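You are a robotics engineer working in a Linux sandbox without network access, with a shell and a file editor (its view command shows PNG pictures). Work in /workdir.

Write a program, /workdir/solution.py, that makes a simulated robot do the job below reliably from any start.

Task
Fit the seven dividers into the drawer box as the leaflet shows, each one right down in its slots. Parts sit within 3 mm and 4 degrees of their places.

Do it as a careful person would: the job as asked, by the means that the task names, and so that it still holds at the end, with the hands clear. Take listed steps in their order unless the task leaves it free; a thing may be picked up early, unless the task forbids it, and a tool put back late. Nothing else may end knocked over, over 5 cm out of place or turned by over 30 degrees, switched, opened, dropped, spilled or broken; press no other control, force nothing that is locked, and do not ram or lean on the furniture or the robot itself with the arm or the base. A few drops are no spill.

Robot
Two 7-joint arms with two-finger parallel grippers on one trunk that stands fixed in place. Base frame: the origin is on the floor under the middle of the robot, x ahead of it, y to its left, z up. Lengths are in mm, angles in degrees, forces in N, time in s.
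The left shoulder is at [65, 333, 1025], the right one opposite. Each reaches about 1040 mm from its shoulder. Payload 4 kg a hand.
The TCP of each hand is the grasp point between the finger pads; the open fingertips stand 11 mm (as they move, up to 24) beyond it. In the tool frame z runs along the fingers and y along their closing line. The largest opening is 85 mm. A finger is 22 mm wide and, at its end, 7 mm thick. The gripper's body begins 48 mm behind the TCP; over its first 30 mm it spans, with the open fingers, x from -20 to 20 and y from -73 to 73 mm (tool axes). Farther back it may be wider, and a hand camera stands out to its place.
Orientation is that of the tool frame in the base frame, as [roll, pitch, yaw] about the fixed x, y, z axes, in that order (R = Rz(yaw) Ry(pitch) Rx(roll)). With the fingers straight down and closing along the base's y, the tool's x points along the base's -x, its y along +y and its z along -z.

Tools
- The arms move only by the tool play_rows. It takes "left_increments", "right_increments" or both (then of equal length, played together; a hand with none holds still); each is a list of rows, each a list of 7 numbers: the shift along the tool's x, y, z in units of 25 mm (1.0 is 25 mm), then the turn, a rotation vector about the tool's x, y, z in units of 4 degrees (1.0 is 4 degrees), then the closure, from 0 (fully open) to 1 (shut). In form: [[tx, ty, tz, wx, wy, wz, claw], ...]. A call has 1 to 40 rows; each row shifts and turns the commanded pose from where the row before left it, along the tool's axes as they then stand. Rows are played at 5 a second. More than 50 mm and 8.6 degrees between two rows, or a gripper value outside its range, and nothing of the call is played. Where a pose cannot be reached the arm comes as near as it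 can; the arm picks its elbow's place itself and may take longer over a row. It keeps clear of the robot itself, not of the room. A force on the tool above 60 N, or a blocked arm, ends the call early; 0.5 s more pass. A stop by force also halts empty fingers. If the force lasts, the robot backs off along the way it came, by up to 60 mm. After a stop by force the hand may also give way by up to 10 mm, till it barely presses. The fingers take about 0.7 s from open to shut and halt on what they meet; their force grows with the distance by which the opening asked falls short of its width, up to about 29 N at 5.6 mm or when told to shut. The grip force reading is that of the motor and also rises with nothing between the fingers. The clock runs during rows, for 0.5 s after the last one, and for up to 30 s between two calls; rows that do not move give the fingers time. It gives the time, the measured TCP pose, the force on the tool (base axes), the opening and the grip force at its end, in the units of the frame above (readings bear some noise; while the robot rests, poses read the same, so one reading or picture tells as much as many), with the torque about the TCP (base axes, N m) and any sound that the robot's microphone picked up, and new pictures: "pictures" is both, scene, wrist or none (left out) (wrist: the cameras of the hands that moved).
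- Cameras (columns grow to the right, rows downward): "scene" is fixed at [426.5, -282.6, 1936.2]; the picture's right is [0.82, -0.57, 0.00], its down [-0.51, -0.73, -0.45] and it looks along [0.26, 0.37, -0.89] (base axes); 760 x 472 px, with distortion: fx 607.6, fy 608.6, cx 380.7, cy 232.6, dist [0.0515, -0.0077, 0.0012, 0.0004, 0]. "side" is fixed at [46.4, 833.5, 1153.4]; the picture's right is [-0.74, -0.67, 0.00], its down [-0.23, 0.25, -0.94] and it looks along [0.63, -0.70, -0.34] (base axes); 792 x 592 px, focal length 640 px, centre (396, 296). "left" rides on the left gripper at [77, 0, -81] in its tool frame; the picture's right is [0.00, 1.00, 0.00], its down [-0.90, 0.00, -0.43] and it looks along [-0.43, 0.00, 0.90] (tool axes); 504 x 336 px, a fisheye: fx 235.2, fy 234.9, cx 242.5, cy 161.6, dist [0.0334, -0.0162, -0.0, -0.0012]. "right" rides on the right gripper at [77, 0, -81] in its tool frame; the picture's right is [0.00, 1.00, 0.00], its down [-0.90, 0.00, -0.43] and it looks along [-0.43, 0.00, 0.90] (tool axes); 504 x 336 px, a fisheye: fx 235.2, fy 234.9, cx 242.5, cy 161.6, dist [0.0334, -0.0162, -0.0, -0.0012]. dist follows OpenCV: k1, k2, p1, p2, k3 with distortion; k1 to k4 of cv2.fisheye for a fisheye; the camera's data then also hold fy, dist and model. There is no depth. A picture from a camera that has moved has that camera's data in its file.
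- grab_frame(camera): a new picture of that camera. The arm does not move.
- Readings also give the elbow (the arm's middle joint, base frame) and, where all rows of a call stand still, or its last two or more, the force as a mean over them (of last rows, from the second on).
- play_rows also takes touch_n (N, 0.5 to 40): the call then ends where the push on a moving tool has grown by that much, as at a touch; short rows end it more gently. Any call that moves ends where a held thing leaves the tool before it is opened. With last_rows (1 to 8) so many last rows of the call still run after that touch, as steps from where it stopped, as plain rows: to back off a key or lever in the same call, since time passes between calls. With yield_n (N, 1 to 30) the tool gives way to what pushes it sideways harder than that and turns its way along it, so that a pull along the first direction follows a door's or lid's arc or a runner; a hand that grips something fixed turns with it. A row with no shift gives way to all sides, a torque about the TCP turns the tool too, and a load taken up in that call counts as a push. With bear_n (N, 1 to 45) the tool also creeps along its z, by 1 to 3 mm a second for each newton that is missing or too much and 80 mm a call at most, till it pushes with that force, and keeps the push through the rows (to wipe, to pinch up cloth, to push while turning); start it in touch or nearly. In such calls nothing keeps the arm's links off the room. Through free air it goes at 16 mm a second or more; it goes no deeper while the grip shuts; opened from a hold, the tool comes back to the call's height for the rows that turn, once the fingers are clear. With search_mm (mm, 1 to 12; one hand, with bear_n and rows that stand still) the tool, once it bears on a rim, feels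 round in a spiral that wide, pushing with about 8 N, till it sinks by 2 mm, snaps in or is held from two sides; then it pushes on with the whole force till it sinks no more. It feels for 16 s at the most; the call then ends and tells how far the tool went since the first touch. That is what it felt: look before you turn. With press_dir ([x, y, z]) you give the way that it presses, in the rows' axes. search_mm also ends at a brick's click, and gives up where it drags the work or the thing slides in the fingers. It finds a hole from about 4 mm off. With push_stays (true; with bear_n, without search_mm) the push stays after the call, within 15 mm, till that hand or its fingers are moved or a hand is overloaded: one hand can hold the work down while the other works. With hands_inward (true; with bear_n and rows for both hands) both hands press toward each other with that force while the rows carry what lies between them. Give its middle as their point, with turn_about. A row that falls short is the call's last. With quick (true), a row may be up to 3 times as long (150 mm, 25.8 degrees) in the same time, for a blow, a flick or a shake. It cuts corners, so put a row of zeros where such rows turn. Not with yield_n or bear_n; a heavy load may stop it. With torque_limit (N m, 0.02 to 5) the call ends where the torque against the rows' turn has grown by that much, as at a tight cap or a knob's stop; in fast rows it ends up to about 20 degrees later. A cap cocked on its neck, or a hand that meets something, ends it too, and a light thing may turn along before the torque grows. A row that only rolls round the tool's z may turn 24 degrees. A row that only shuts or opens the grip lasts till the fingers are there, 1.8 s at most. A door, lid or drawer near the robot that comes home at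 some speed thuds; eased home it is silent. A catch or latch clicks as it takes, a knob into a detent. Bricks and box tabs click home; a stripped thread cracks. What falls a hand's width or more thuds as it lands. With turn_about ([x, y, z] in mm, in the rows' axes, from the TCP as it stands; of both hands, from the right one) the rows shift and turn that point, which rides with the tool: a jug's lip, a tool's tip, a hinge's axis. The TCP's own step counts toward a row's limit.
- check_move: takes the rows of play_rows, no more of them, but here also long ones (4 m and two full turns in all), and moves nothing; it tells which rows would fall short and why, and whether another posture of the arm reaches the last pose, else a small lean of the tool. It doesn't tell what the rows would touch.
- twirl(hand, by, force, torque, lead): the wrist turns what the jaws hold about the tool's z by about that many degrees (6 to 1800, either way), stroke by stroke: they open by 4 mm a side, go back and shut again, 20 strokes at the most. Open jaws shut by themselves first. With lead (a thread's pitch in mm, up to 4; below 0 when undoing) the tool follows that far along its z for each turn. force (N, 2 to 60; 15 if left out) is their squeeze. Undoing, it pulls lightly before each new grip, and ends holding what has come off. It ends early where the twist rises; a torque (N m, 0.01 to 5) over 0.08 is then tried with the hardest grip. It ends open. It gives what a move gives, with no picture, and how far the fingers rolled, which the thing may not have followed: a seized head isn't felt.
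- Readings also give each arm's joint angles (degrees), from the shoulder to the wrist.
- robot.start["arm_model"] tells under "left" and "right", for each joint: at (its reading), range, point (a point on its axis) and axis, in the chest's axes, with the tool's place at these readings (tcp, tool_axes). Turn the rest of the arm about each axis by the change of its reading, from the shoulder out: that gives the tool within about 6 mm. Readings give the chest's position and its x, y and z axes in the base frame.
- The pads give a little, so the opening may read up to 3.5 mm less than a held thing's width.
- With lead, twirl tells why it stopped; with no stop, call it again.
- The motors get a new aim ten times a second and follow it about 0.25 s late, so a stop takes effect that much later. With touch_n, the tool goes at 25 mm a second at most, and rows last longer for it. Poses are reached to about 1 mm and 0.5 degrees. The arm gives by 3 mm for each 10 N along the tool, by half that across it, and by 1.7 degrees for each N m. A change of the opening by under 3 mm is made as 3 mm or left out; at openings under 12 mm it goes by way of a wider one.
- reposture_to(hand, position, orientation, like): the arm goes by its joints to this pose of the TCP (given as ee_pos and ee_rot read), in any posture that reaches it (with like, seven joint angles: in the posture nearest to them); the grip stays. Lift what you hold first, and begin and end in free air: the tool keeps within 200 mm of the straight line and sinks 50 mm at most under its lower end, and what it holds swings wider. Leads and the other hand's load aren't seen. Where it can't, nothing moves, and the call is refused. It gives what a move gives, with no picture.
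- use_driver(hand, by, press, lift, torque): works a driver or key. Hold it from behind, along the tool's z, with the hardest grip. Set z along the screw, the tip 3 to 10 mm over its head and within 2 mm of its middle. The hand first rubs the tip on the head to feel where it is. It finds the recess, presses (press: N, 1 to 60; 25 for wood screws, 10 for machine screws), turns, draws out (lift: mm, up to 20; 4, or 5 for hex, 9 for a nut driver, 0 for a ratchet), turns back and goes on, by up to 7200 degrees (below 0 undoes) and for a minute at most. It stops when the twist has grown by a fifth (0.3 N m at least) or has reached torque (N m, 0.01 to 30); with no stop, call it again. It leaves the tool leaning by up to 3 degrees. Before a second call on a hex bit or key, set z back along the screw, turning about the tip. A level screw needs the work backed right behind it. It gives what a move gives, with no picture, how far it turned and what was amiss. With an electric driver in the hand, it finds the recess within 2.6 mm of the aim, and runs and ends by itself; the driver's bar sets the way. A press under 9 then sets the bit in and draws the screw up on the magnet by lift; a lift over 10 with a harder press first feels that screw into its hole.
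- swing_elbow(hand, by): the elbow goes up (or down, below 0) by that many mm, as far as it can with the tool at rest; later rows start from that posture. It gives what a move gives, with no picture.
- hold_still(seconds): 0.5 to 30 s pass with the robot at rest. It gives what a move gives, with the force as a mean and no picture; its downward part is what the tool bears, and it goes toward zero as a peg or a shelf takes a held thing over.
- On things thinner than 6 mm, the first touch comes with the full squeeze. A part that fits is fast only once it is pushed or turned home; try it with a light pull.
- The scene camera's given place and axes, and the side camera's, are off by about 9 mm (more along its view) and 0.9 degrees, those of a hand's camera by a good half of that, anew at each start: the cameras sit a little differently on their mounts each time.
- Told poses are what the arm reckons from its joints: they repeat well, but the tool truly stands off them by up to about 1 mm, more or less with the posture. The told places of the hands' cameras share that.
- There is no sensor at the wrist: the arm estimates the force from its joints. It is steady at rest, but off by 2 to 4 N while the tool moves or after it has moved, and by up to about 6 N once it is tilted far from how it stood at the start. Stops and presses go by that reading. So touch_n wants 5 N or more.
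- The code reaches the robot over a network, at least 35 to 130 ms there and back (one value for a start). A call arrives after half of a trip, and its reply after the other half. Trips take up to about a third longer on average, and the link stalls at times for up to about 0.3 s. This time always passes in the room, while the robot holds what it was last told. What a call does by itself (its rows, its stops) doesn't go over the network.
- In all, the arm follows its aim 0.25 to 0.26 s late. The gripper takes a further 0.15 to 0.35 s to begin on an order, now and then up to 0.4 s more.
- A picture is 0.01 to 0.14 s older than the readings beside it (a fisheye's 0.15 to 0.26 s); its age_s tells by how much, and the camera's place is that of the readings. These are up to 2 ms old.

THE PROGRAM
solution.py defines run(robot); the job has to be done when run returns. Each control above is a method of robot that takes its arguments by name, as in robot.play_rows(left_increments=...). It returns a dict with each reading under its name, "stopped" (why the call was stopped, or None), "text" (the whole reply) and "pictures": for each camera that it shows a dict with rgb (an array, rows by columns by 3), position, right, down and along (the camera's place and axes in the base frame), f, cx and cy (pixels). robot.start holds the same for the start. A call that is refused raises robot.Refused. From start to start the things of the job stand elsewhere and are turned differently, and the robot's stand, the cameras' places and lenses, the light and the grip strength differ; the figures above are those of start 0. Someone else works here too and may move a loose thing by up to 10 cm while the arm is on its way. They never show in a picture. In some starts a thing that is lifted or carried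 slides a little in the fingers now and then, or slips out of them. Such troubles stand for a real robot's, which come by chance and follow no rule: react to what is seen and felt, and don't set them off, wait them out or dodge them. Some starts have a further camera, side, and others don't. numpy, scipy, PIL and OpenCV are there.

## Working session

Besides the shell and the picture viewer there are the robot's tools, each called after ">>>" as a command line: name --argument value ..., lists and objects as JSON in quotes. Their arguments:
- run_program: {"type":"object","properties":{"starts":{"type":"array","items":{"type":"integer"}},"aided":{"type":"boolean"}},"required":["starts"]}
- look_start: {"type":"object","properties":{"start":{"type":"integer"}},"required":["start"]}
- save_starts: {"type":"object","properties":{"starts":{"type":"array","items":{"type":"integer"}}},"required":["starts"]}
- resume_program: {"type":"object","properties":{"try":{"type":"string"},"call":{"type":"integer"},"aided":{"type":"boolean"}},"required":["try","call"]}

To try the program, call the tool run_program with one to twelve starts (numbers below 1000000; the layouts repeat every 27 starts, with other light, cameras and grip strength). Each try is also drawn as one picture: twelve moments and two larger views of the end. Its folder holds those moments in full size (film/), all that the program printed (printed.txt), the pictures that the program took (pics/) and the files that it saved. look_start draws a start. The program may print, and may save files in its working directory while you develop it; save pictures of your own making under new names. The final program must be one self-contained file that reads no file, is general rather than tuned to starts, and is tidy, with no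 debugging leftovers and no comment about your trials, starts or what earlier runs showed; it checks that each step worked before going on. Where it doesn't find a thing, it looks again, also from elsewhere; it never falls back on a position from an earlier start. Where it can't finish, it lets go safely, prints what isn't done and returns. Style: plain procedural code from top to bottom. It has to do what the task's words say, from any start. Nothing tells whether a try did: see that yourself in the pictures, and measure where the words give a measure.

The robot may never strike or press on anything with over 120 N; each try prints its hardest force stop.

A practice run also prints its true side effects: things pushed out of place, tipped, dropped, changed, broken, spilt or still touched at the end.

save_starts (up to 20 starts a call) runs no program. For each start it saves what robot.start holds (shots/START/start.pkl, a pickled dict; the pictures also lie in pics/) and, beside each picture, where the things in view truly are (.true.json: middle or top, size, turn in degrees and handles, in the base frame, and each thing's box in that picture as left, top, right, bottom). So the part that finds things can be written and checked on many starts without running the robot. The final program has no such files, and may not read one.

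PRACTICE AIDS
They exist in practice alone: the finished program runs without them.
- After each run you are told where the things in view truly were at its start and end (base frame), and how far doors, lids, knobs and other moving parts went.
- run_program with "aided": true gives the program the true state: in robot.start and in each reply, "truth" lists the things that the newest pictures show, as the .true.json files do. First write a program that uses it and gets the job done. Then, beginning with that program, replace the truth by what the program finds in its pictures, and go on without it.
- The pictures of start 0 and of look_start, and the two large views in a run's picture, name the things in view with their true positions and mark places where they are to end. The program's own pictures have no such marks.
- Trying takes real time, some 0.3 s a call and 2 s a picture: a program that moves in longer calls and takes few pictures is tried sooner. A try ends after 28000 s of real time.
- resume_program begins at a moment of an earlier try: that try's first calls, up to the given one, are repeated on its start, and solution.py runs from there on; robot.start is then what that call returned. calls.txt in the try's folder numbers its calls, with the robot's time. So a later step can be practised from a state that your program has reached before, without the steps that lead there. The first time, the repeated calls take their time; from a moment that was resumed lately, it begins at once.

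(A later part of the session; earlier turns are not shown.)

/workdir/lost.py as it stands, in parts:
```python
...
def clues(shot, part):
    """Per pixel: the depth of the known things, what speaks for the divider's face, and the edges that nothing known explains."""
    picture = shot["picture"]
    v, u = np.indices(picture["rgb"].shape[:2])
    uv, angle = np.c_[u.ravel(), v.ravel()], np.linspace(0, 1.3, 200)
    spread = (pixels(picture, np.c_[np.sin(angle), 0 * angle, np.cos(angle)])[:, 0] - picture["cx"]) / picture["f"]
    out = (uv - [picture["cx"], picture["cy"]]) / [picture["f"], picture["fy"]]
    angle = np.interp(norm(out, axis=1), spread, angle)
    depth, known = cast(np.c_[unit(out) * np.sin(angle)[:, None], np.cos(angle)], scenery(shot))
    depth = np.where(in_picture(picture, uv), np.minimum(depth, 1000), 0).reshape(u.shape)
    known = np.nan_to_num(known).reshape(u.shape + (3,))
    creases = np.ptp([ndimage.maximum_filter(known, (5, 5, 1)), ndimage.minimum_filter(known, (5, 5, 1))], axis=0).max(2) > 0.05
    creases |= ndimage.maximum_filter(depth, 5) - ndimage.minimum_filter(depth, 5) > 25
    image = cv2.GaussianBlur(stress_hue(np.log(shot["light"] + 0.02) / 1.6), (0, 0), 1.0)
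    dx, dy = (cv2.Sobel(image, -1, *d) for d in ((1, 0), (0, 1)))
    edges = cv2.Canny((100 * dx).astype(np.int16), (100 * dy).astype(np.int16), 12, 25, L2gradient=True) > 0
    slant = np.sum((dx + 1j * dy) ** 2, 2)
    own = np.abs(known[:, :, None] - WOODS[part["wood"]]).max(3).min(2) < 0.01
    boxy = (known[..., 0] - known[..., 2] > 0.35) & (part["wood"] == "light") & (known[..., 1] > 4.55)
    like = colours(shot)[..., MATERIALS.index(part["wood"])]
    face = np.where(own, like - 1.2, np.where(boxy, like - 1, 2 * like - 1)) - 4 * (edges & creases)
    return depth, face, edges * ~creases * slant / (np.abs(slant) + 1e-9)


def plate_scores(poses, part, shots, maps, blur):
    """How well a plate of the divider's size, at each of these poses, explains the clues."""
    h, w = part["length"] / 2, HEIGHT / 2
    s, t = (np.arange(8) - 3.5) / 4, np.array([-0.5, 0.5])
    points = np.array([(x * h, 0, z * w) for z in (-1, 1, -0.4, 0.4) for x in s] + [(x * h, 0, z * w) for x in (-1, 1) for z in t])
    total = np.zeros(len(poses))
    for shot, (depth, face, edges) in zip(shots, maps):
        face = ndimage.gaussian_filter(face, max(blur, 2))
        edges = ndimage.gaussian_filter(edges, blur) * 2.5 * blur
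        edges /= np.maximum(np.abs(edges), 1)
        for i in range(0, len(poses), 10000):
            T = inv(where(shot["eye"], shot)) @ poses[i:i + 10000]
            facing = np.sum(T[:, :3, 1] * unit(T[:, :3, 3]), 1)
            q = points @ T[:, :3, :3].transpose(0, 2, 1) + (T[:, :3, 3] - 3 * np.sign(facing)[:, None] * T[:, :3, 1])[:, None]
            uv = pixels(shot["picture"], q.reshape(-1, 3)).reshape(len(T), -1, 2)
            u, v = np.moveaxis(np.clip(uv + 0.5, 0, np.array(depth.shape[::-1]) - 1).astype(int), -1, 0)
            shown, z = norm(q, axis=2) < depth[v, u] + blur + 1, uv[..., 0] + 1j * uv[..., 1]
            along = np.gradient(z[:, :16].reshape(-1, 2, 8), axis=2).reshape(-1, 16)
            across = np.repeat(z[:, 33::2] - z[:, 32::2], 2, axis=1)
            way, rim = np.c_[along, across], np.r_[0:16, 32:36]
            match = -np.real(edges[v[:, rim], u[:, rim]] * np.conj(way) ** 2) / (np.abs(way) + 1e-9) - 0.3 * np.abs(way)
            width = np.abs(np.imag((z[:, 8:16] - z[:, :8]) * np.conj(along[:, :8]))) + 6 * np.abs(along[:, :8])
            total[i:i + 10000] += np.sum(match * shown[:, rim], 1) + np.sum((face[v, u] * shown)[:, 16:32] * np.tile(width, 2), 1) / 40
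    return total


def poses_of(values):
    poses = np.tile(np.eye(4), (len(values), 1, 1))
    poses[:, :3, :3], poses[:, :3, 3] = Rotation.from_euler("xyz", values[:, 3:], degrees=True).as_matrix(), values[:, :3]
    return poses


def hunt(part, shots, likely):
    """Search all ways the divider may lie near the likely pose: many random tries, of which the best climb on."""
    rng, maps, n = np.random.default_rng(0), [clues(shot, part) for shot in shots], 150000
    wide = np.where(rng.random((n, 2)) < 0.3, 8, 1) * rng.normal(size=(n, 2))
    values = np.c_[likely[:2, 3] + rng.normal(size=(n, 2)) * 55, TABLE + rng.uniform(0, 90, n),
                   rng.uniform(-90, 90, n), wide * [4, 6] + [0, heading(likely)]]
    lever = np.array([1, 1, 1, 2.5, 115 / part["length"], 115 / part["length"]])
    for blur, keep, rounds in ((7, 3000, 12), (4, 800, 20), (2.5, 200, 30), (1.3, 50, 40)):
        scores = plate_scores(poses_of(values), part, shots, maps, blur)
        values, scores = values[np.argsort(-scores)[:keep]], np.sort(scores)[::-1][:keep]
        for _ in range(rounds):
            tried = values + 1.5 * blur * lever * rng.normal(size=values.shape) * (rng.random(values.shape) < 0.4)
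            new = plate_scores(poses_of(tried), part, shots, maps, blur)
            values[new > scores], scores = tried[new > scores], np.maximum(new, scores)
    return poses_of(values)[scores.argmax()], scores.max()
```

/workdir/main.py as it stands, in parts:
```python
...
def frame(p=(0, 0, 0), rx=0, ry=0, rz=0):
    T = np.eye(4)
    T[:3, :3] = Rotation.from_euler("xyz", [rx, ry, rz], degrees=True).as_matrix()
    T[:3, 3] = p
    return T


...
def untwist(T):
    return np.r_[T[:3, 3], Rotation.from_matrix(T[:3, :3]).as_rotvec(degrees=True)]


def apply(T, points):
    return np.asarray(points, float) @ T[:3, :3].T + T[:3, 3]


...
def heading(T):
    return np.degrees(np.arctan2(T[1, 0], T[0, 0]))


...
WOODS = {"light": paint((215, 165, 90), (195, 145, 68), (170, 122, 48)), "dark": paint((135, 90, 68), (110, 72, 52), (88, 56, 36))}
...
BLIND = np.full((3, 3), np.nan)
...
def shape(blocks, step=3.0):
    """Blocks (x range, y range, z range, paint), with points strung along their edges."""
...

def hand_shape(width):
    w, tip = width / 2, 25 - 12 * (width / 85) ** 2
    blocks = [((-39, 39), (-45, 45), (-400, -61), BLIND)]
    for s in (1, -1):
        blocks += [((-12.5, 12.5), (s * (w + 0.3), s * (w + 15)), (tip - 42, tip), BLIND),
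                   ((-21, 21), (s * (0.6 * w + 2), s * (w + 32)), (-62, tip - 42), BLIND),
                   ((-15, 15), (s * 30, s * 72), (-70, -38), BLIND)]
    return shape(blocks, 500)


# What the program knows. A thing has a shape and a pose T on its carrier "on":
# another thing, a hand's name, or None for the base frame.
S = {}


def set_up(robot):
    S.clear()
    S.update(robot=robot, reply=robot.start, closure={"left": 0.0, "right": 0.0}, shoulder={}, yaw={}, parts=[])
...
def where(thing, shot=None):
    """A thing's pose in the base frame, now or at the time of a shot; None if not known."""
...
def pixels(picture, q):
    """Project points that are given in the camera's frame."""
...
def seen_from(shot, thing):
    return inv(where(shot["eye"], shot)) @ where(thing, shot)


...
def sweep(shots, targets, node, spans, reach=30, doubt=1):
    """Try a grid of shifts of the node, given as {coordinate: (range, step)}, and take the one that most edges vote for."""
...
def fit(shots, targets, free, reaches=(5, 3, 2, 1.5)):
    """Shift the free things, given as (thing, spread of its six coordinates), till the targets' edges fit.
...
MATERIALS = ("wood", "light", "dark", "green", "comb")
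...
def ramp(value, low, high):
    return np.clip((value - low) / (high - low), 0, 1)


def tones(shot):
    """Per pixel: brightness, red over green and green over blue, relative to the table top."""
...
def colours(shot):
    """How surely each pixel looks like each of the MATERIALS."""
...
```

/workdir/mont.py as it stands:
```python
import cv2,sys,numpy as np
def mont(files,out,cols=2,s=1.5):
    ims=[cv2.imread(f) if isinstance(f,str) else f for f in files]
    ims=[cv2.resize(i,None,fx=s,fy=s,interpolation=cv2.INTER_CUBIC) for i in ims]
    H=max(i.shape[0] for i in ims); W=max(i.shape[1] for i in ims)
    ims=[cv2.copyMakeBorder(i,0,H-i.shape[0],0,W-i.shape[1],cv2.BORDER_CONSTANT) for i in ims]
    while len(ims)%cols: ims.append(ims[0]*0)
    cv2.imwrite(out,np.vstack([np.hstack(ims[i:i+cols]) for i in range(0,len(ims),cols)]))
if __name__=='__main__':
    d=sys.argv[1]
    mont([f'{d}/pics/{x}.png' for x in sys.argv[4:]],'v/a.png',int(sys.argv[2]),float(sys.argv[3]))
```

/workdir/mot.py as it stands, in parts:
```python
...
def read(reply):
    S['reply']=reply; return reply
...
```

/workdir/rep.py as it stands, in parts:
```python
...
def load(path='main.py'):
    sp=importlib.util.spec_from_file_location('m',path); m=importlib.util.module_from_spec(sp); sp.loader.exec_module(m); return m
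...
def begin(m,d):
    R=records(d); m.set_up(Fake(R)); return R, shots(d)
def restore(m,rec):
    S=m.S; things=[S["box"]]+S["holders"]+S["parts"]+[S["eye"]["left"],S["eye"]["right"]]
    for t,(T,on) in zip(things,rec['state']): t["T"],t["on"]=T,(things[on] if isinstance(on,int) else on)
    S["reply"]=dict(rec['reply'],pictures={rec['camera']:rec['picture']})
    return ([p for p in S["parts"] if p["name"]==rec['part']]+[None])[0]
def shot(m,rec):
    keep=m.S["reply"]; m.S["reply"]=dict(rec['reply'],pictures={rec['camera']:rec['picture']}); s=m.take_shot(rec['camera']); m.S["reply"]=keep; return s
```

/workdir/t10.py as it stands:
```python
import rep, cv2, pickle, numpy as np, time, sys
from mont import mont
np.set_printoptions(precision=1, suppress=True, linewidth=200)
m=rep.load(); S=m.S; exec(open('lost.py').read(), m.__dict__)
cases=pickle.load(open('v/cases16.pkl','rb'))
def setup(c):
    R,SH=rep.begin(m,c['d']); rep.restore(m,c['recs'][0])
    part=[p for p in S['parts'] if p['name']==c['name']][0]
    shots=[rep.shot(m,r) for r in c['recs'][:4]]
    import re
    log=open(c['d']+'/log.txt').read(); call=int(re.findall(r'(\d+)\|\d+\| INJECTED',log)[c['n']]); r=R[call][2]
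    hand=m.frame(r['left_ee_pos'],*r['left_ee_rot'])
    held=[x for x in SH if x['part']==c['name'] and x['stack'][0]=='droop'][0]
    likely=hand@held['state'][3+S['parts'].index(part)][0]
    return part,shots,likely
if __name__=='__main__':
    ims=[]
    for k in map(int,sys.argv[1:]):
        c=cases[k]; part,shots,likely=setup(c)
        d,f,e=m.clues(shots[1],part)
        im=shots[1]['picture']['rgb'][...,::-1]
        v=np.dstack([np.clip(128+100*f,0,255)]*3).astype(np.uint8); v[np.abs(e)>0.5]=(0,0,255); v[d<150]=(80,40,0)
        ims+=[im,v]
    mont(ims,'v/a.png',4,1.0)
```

View /workdir/v/a.png

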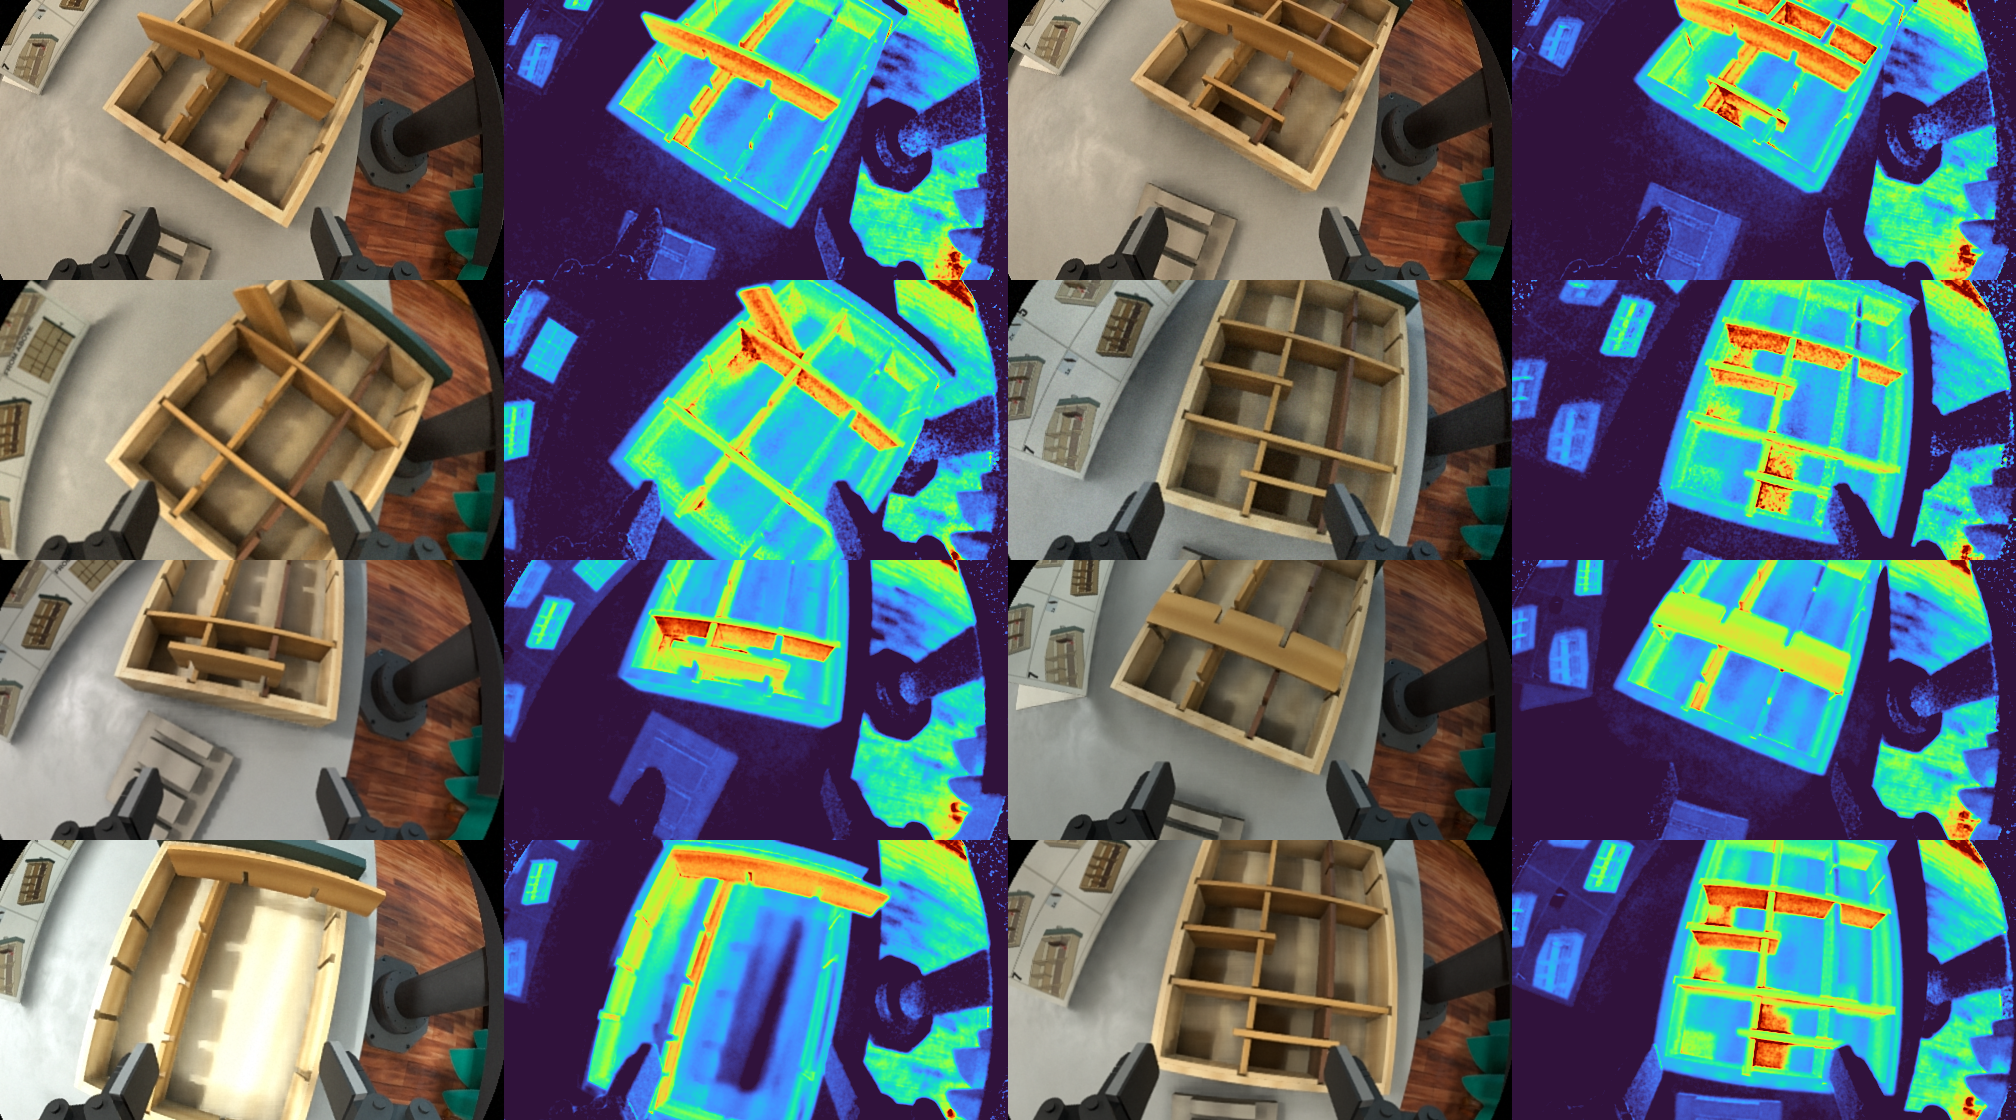

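```bash
cd /workdir && python3 - <<'E'
s=open('lost.py').read()
a=s.index("    edges = cv2.Canny"); b=s.index("def plate_scores")
s=s[:a]+'''    edges = cv2.Canny((100 * dx).astype(np.int16), (100 * dy).astype(np.int16), 30, 60, L2gradient=True) > 0
    slant = np.sum((dx + 1j * dy) ** 2, 2)
    own = np.abs(known[:, :, None] - WOODS[part["wood"]]).max(3).min(2) < 0.01
    wood, like = colours(shot)[..., 0], colours(shot)[..., MATERIALS.index(part["wood"])]
    if part["wood"] == "light":
        like = np.where(known[..., 0] - known[..., 2] > 0.35, ramp(tones(shot)[..., 2], 0.36, 0.52), like)
    face = like * ~own - 0.4 * (1 - like) - 0.6 * (1 - wood) - 3 * (edges & creases)
    return depth, face, edges * ~creases * slant / (np.abs(slant) + 0.1)


'''+s[b:]
open('lost.py','w').write(s)
E
cat > t12.py <<'E'
from t10 import *
from multiprocessing import Pool
def one(k):
    c=cases[k]; t0=time.time()
    for j in range(max(0,k-c['n']),k):      # earlier drops of the same run
        if j in known: pre[cases[j]['name']]=known[j]
    part,shots,likely=setup(c)
    for p in S['parts']:
        if p['T'] is None and p is not part and p['name'] in pre: p['T']=pre[p['name']]
    T,score=m.hunt(part,shots,likely); part['T']=T
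    m.fit(shots,[part],[(part,(2,2,2,4,2,2))],(3,2,1.5))
    T=part['T']; tr=min(c['truth'],key=lambda t:np.linalg.norm(t[0]-T[:3,3])); err=np.linalg.norm(tr[0]-T[:3,3])
    known[k]=T
    tilt=np.degrees(np.arccos(T[2,2]))
    return '%2d %-8s %-12s score %5.0f agree %.2f err %5.1f yaw %4.0f/%4.0f tilt %3.0f/%3.0f off %s  %.0fs'%(k,c['d'][9:],c['name'][:12],score,part['agree'],err,m.heading(T),tr[1],tilt,tr[2],(T-likely)[:2,3],time.time()-t0)
def group(ks):
    global known,pre; known={};pre={}
    return [one(k) for k in ks]
if __name__=='__main__':
    gs={}
    for k,c in enumerate(cases): gs.setdefault(c['d'],[]).append(k)
    with Pool(2) as p:
        for r in p.imap(group,list(gs.values())): print('\n'.join(r),flush=True)
E
OMP_NUM_THREADS=1 python3 t12.py
```

```text
 0 start0   first cross  score  1094 agree 0.84 err   9.6 yaw  -15/ -15 tilt   1/  1 off [ 17.  -28.5]  10s
 1 start0   second cross score   840 agree 0.95 err   4.8 yaw  -17/ -17 tilt   0/  0 off [ 5.4 -0.6]  10s
 2 start0   bridge divid score   354 agree 0.93 err   0.7 yaw  -17/ -17 tilt   2/  2 off [-0.2 -0.1]  10s
 3 start1   light short  score   565 agree 0.70 err   3.3 yaw   -2/  -2 tilt   7/  0 off [-12.3 -65. ]  9s
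 4 start1   dark short d score   571 agree 0.73 err   1.2 yaw    2/   1 tilt  90/ 90 off [ 3.8 16. ]  10s
 5 start15  dark long di score  3032 agree 0.90 err   0.7 yaw    2/   2 tilt  89/ 90 off [-2.4 25.8]  10s
 6 start15  first cross  score  2189 agree 0.68 err   1.1 yaw    9/   9 tilt  91/ 90 off [-14.1 -17.8]  10s
 7 start15  second cross score   802 agree 0.92 err   4.2 yaw    9/   9 tilt   0/  0 off [5.8 1.1]  10s
 8 start16  bridge divid score   291 agree 0.44 err   1.9 yaw  -11/ -10 tilt  13/  0 off [1.5 0.3]  9s
 9 start16  light short  score   506 agree 0.72 err   3.3 yaw  -24/ -23 tilt  52/ 52 off [-16.1 -66.5]  10s
10 start16  dark short d score   226 agree 0.50 err   4.2 yaw   -7/  -8 tilt  11/  0 off [-1.1 -3.1]  9s
11 start18  light short  score   338 agree 0.93 err   0.9 yaw    1/   1 tilt   1/  0 off [-0.2 -0.1]  10s
12 start18  dark short d score   213 agree 0.96 err   1.7 yaw    1/   1 tilt   1/  0 off [1.3 0.1]  10s
13 start21  light short  score   493 agree 0.58 err  37.9 yaw  -82/   8 tilt  90/  0 off [23.9 15.5]  10s
14 start21  dark short d score   232 agree 0.54 err   4.6 yaw  -20/ -20 tilt  10/  0 off [-1.2 -2.4]  9s
15 start22  second cross score   876 agree 0.52 err   3.6 yaw   -8/  -8 tilt   7/  0 off [ 2.3 -4. ]  9s
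16 start22  bridge divid score   417 agree 0.93 err   0.3 yaw    2/   2 tilt   0/  0 off [ 3.1 21.5]  10s
17 start22  light short  score   517 agree 0.65 err   3.1 yaw   -5/  -5 tilt   7/  0 off [-16.4 -95.3]  9s
18 start23  first cross  score  1510 agree 0.74 err   9.1 yaw   -9/  -9 tilt  89/ 90 off [ -7. -16.]  10s
19 start23  second cross score  1027 agree 0.63 err   2.5 yaw   -1/  -1 tilt   8/  0 off [ 0.8 -3.3]  10s
20 start23  bridge divid score   273 agree 0.93 err   0.9 yaw    1/   1 tilt   1/  0 off [-26.6   0.3]  9s
21 start26  second cross score  1695 agree 0.92 err   1.7 yaw   -8/  -9 tilt 104/105 off [-5.4 18. ]  10s
22 start26  bridge divid score   203 agree 0.97 err   1.0 yaw   -0/  -1 tilt   0/  0 off [ 3.7 -0.6]  9s
23 start26  light short  score   508 agree 0.58 err   4.0 yaw   -2/  -2 tilt  18/  9 off [ 0.6 -5.3]  9s
24 start6   dark long di score  1059 agree 0.95 err   1.5 yaw    1/   1 tilt   0/  0 off [ 1.1 -0.6]  10s
25 start6   first cross  score   647 agree 0.55 err  12.0 yaw   -0/   0 tilt  27/ 20 off [-14.7 -78.5]  10s
26 start6   second cross score  1370 agree 0.94 err   1.7 yaw   -0/   0 tilt   1/  1 off [-32.2 -60.5]  10s
```

```bash
cd /workdir && python3 - <<'E'
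s=open('lost.py').read()
a=s.index("    for blur, keep, rounds in")
s=s[:a]+'''    for blur, keep, rounds in ((7, 3000, 12), (4, 800, 20), (2.5, 200, 30), (1.3, 30, 40), (1.3, 5, 0)):
        scores = plate_scores(poses_of(values), part, shots, maps, blur)
        order = np.argsort(-scores)[:3000]
        for k in range(min(keep, 30)):
            alike = np.abs((values[order] - values[order[min(k, len(order) - 1)]]) / lever).max(1) < 8
            order = order[~alike | (np.arange(len(order)) <= k)]
        values, scores = values[order[:keep]], scores[order[:keep]]
        for _ in range(rounds):
            tried = values + 1.5 * blur * lever * rng.normal(size=values.shape) * (rng.random(values.shape) < 0.4)
            new = plate_scores(poses_of(tried), part, shots, maps, blur)
            values[new > scores], scores = tried[new > scores], np.maximum(new, scores)
    found = []
    for pose in poses_of(values):
        for flip in (frame(), frame(rx=180), frame(ry=180), frame(rz=180)):
            part["T"] = pose @ flip
            if norm(untwist(inv(likely) @ part["T"])[3:]) < 145:
                sweep(shots, [part], part, {0: (12, 1.5), 1: (8, 1), 2: (3, 1), 3: (18, 3)}, doubt=0)
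                fit(shots, [part], [(part, (3, 2, 2, 4, 2, 2))], (3, 2, 1.5))
                score = plate_scores(part["T"][None], part, shots, maps, 1.3)[0]
                found.append((part["agree"] ** 4 * score, part["agree"], part["T"], score))
    found.sort(key=lambda f: -f[0])
    part["agree"], part["T"] = found[0][1:3]
    return found
'''
open('lost.py','w').write(s)
s=open('t12.py').read()
s=s.replace("T,score=m.hunt(part,shots,likely); part['T']=T\n    m.fit(shots,[part],[(part,(2,2,2,4,2,2))],(3,2,1.5))\n","F=m.hunt(part,shots,likely); score=F[0][3]\n")
s=s.replace("off %s  %.0fs'","%s  %.0fs'").replace("(T-likely)[:2,3]","' '.join('%.0f/%.2f/%.0f/%.0f'%(f[3],f[1],np.linalg.norm(f[2][:3,3]-tr[0]),np.linalg.norm(m.untwist(m.inv(T)@f[2])[3:])) for f in F[1:4])")
open('t12.py','w').write(s)
E
OMP_NUM_THREADS=1 python3 t12.py
```

```text
 0 start0   first cross  score  1019 agree 0.97 err   0.8 yaw  -15/ -15 tilt   1/  1 1014/0.97/1/0 853/0.77/4/2 747/0.70/3/3  12s
 1 start0   second cross score   794 agree 0.98 err   0.8 yaw  -17/ -17 tilt   0/  0 705/0.95/12/0 634/0.95/9/0 716/0.76/7/7  12s
 2 start0   bridge divid score   354 agree 0.92 err   0.9 yaw  -17/ -17 tilt   2/  2 224/0.79/7/0 132/0.73/30/117 142/0.72/35/113  11s
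 3 start1   light short  score   514 agree 0.96 err   1.0 yaw   -2/  -2 tilt   1/  0 513/0.96/1/1 507/0.90/2/1 465/0.86/2/1  10s
 4 start1   dark short d score   498 agree 0.78 err   1.4 yaw    1/   1 tilt  89/ 90 517/0.74/1/3 470/0.75/2/2 548/0.70/2/179  13s
 5 start15  dark long di score  3065 agree 0.94 err   0.6 yaw    2/   2 tilt  90/ 90 3042/0.94/1/0 3069/0.93/1/0 3058/0.91/1/1  14s
 6 start15  first cross  score  2187 agree 0.80 err   1.2 yaw    9/   9 tilt  89/ 90 2215/0.79/1/2 2267/0.78/2/5 2123/0.76/1/2  12s
 7 start15  second cross score   766 agree 0.94 err   1.2 yaw    9/   9 tilt   0/  0 749/0.88/7/0 740/0.87/8/0 783/0.85/4/0  12s
 8 start16  bridge divid score   264 agree 0.92 err   0.8 yaw  -10/ -10 tilt   1/  0 230/0.95/0/1 166/0.64/6/9 138/0.66/1/13  10s
 9 start16  light short  score   475 agree 0.90 err   0.4 yaw  -24/ -23 tilt  52/ 52 470/0.90/0/0 478/0.89/1/0 468/0.90/0/1  13s
10 start16  dark short d score   122 agree 0.91 err   1.0 yaw   -7/  -8 tilt   1/  0 102/0.75/216/121 108/0.68/215/60 157/0.59/151/48  9s
11 start18  light short  score   299 agree 0.97 err   1.2 yaw    1/   1 tilt   0/  0 322/0.93/1/1 306/0.92/10/1 217/0.58/7/16  11s
12 start18  dark short d score   201 agree 0.96 err   1.7 yaw    1/   1 tilt   1/  0 179/0.62/184/17 56/0.83/14/16 95/0.56/174/19  11s
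13 start21  light short  score   315 agree 0.75 err  42.6 yaw  -80/   8 tilt 100/  0 406/0.64/34/9 431/0.51/37/169 236/0.59/40/8  15s
14 start21  dark short d score   198 agree 0.92 err   2.2 yaw  -20/ -20 tilt   0/  0 143/0.69/196/95 155/0.59/197/88 75/0.62/145/33  9s
15 start22  second cross score   613 agree 0.89 err   1.4 yaw   -8/  -8 tilt   1/  0 617/0.89/1/0 617/0.89/1/0 584/0.83/2/0  11s
16 start22  bridge divid score   439 agree 0.94 err   0.3 yaw    2/   2 tilt   0/  0 437/0.94/0/0 360/0.65/4/6 324/0.62/6/10  11s
17 start22  light short  score   416 agree 0.94 err   0.4 yaw   -5/  -5 tilt   0/  0 411/0.93/1/0 384/0.72/2/7 240/0.72/7/11  10s
18 start23  first cross  score  1448 agree 0.95 err   0.8 yaw   -9/  -9 tilt  91/ 90 1448/0.95/1/0 1440/0.95/1/0 1441/0.95/1/0  16s
19 start23  second cross score   751 agree 0.95 err   1.6 yaw   -1/  -1 tilt   1/  0 753/0.94/2/0 692/0.91/4/1 663/0.89/8/0  10s
20 start23  bridge divid score   177 agree 0.66 err  10.4 yaw    1/   1 tilt   2/  0 122/0.71/3/8 181/0.63/6/8 135/0.57/3/20  10s
21 start26  second cross score  1664 agree 0.93 err   1.8 yaw   -8/  -9 tilt 105/105 1658/0.92/2/0 1669/0.92/2/0 1668/0.91/2/0  14s
22 start26  bridge divid score   252 agree 0.97 err   0.9 yaw   -0/  -1 tilt   0/  0 253/0.95/1/0 216/0.80/240/127 169/0.69/239/52  10s
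23 start26  light short  score   327 agree 0.93 err   1.6 yaw   -2/  -2 tilt   9/  9 312/0.83/1/4 316/0.79/9/0 225/0.75/6/12  10s
24 start6   dark long di score  1105 agree 0.96 err   1.6 yaw    1/   1 tilt   0/  0 1103/0.95/2/0 1087/0.95/2/0 837/0.55/8/4  11s
25 start6   first cross  score   502 agree 0.93 err   1.6 yaw   -0/   0 tilt  21/ 20 494/0.93/2/0 411/0.78/5/1 304/0.74/18/2  12s
26 start6   second cross score  1464 agree 0.94 err   1.7 yaw   -0/   0 tilt   1/  1 1182/0.67/7/7 950/0.69/10/9 821/0.65/26/2  12s
```

```bash
cd /workdir && python3 - <<'E'
s=open('main.py').read()
a=s.index("def hand_shape"); b=s.index("# What the program knows")
s=s[:a]+'''def hand_shape(width):
    w, tip = width / 2, fingertips(width)
    blocks = [((-39, 39), (-45, 45), (-400, -61), BLIND), ((39, 98), (-24, 24), (-115, -68), BLIND)]
    for s in (1, -1):
        blocks += [((-11.5, 11.5), (s * w, s * (w + 8)), (tip - 18, tip), BLIND),
                   ((-12.5, 12.5), (s * w, s * (w + 15)), (tip - 42, tip - 18), BLIND),
                   ((-21, 21), (s * (0.6 * w + 2), s * (w + 32)), (-62, tip - 42), BLIND),
                   ((-15, 15), (s * 30, s * 72), (-70, -38), BLIND)]
    return shape(blocks, 5)


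def fingertips(width):
    """How far the fingertips stand beyond the TCP."""
    return 24.5 - 13 * (width / 85) ** 2.5


'''+s[b:]
open('main.py','w').write(s)
E
cat > t13.py <<'E'
import rep, cv2, numpy as np
from mont import mont
m=rep.load(); S=m.S
R,SH=rep.begin(m,'runs/016_start1')
def draw(rec,s=2):
    rep.restore(m,rec); shot=rep.shot(m,rec); im=cv2.resize(shot['picture']['rgb'][...,::-1],None,fx=s,fy=s,interpolation=cv2.INTER_CUBIC)
    im=(255*(im/255.)**0.6).astype(np.uint8)
    h=shot['hands']['left']; q=m.apply(m.seen_from(shot,h),m.shape([(*l,m.BLIND) for l in h['shape']['limits']],1.5)['points']); q=q[q[:,2]>10]
    if rec['camera']=='left': q=q[(m.apply(m.inv(m.seen_from(shot,h)),q)[:,0]<40)&(m.apply(m.inv(m.seen_from(shot,h)),q)[:,1]>0)]
    for p in m.pixels(shot['picture'],q): cv2.circle(im,tuple(int(x) for x in p*s+.5),1,(0,255,0),-1)
    return im
side=[r for r in SH if r['camera']=='right']; pk=[r for r in SH if 'pick' in r['stack']]
mont([draw(side[-1]),draw(side[3]),draw(pk[0]),draw(SH[0])],'v/a.png',2,0.9)
E
python3 t13.py
```

```text
(no output)
```

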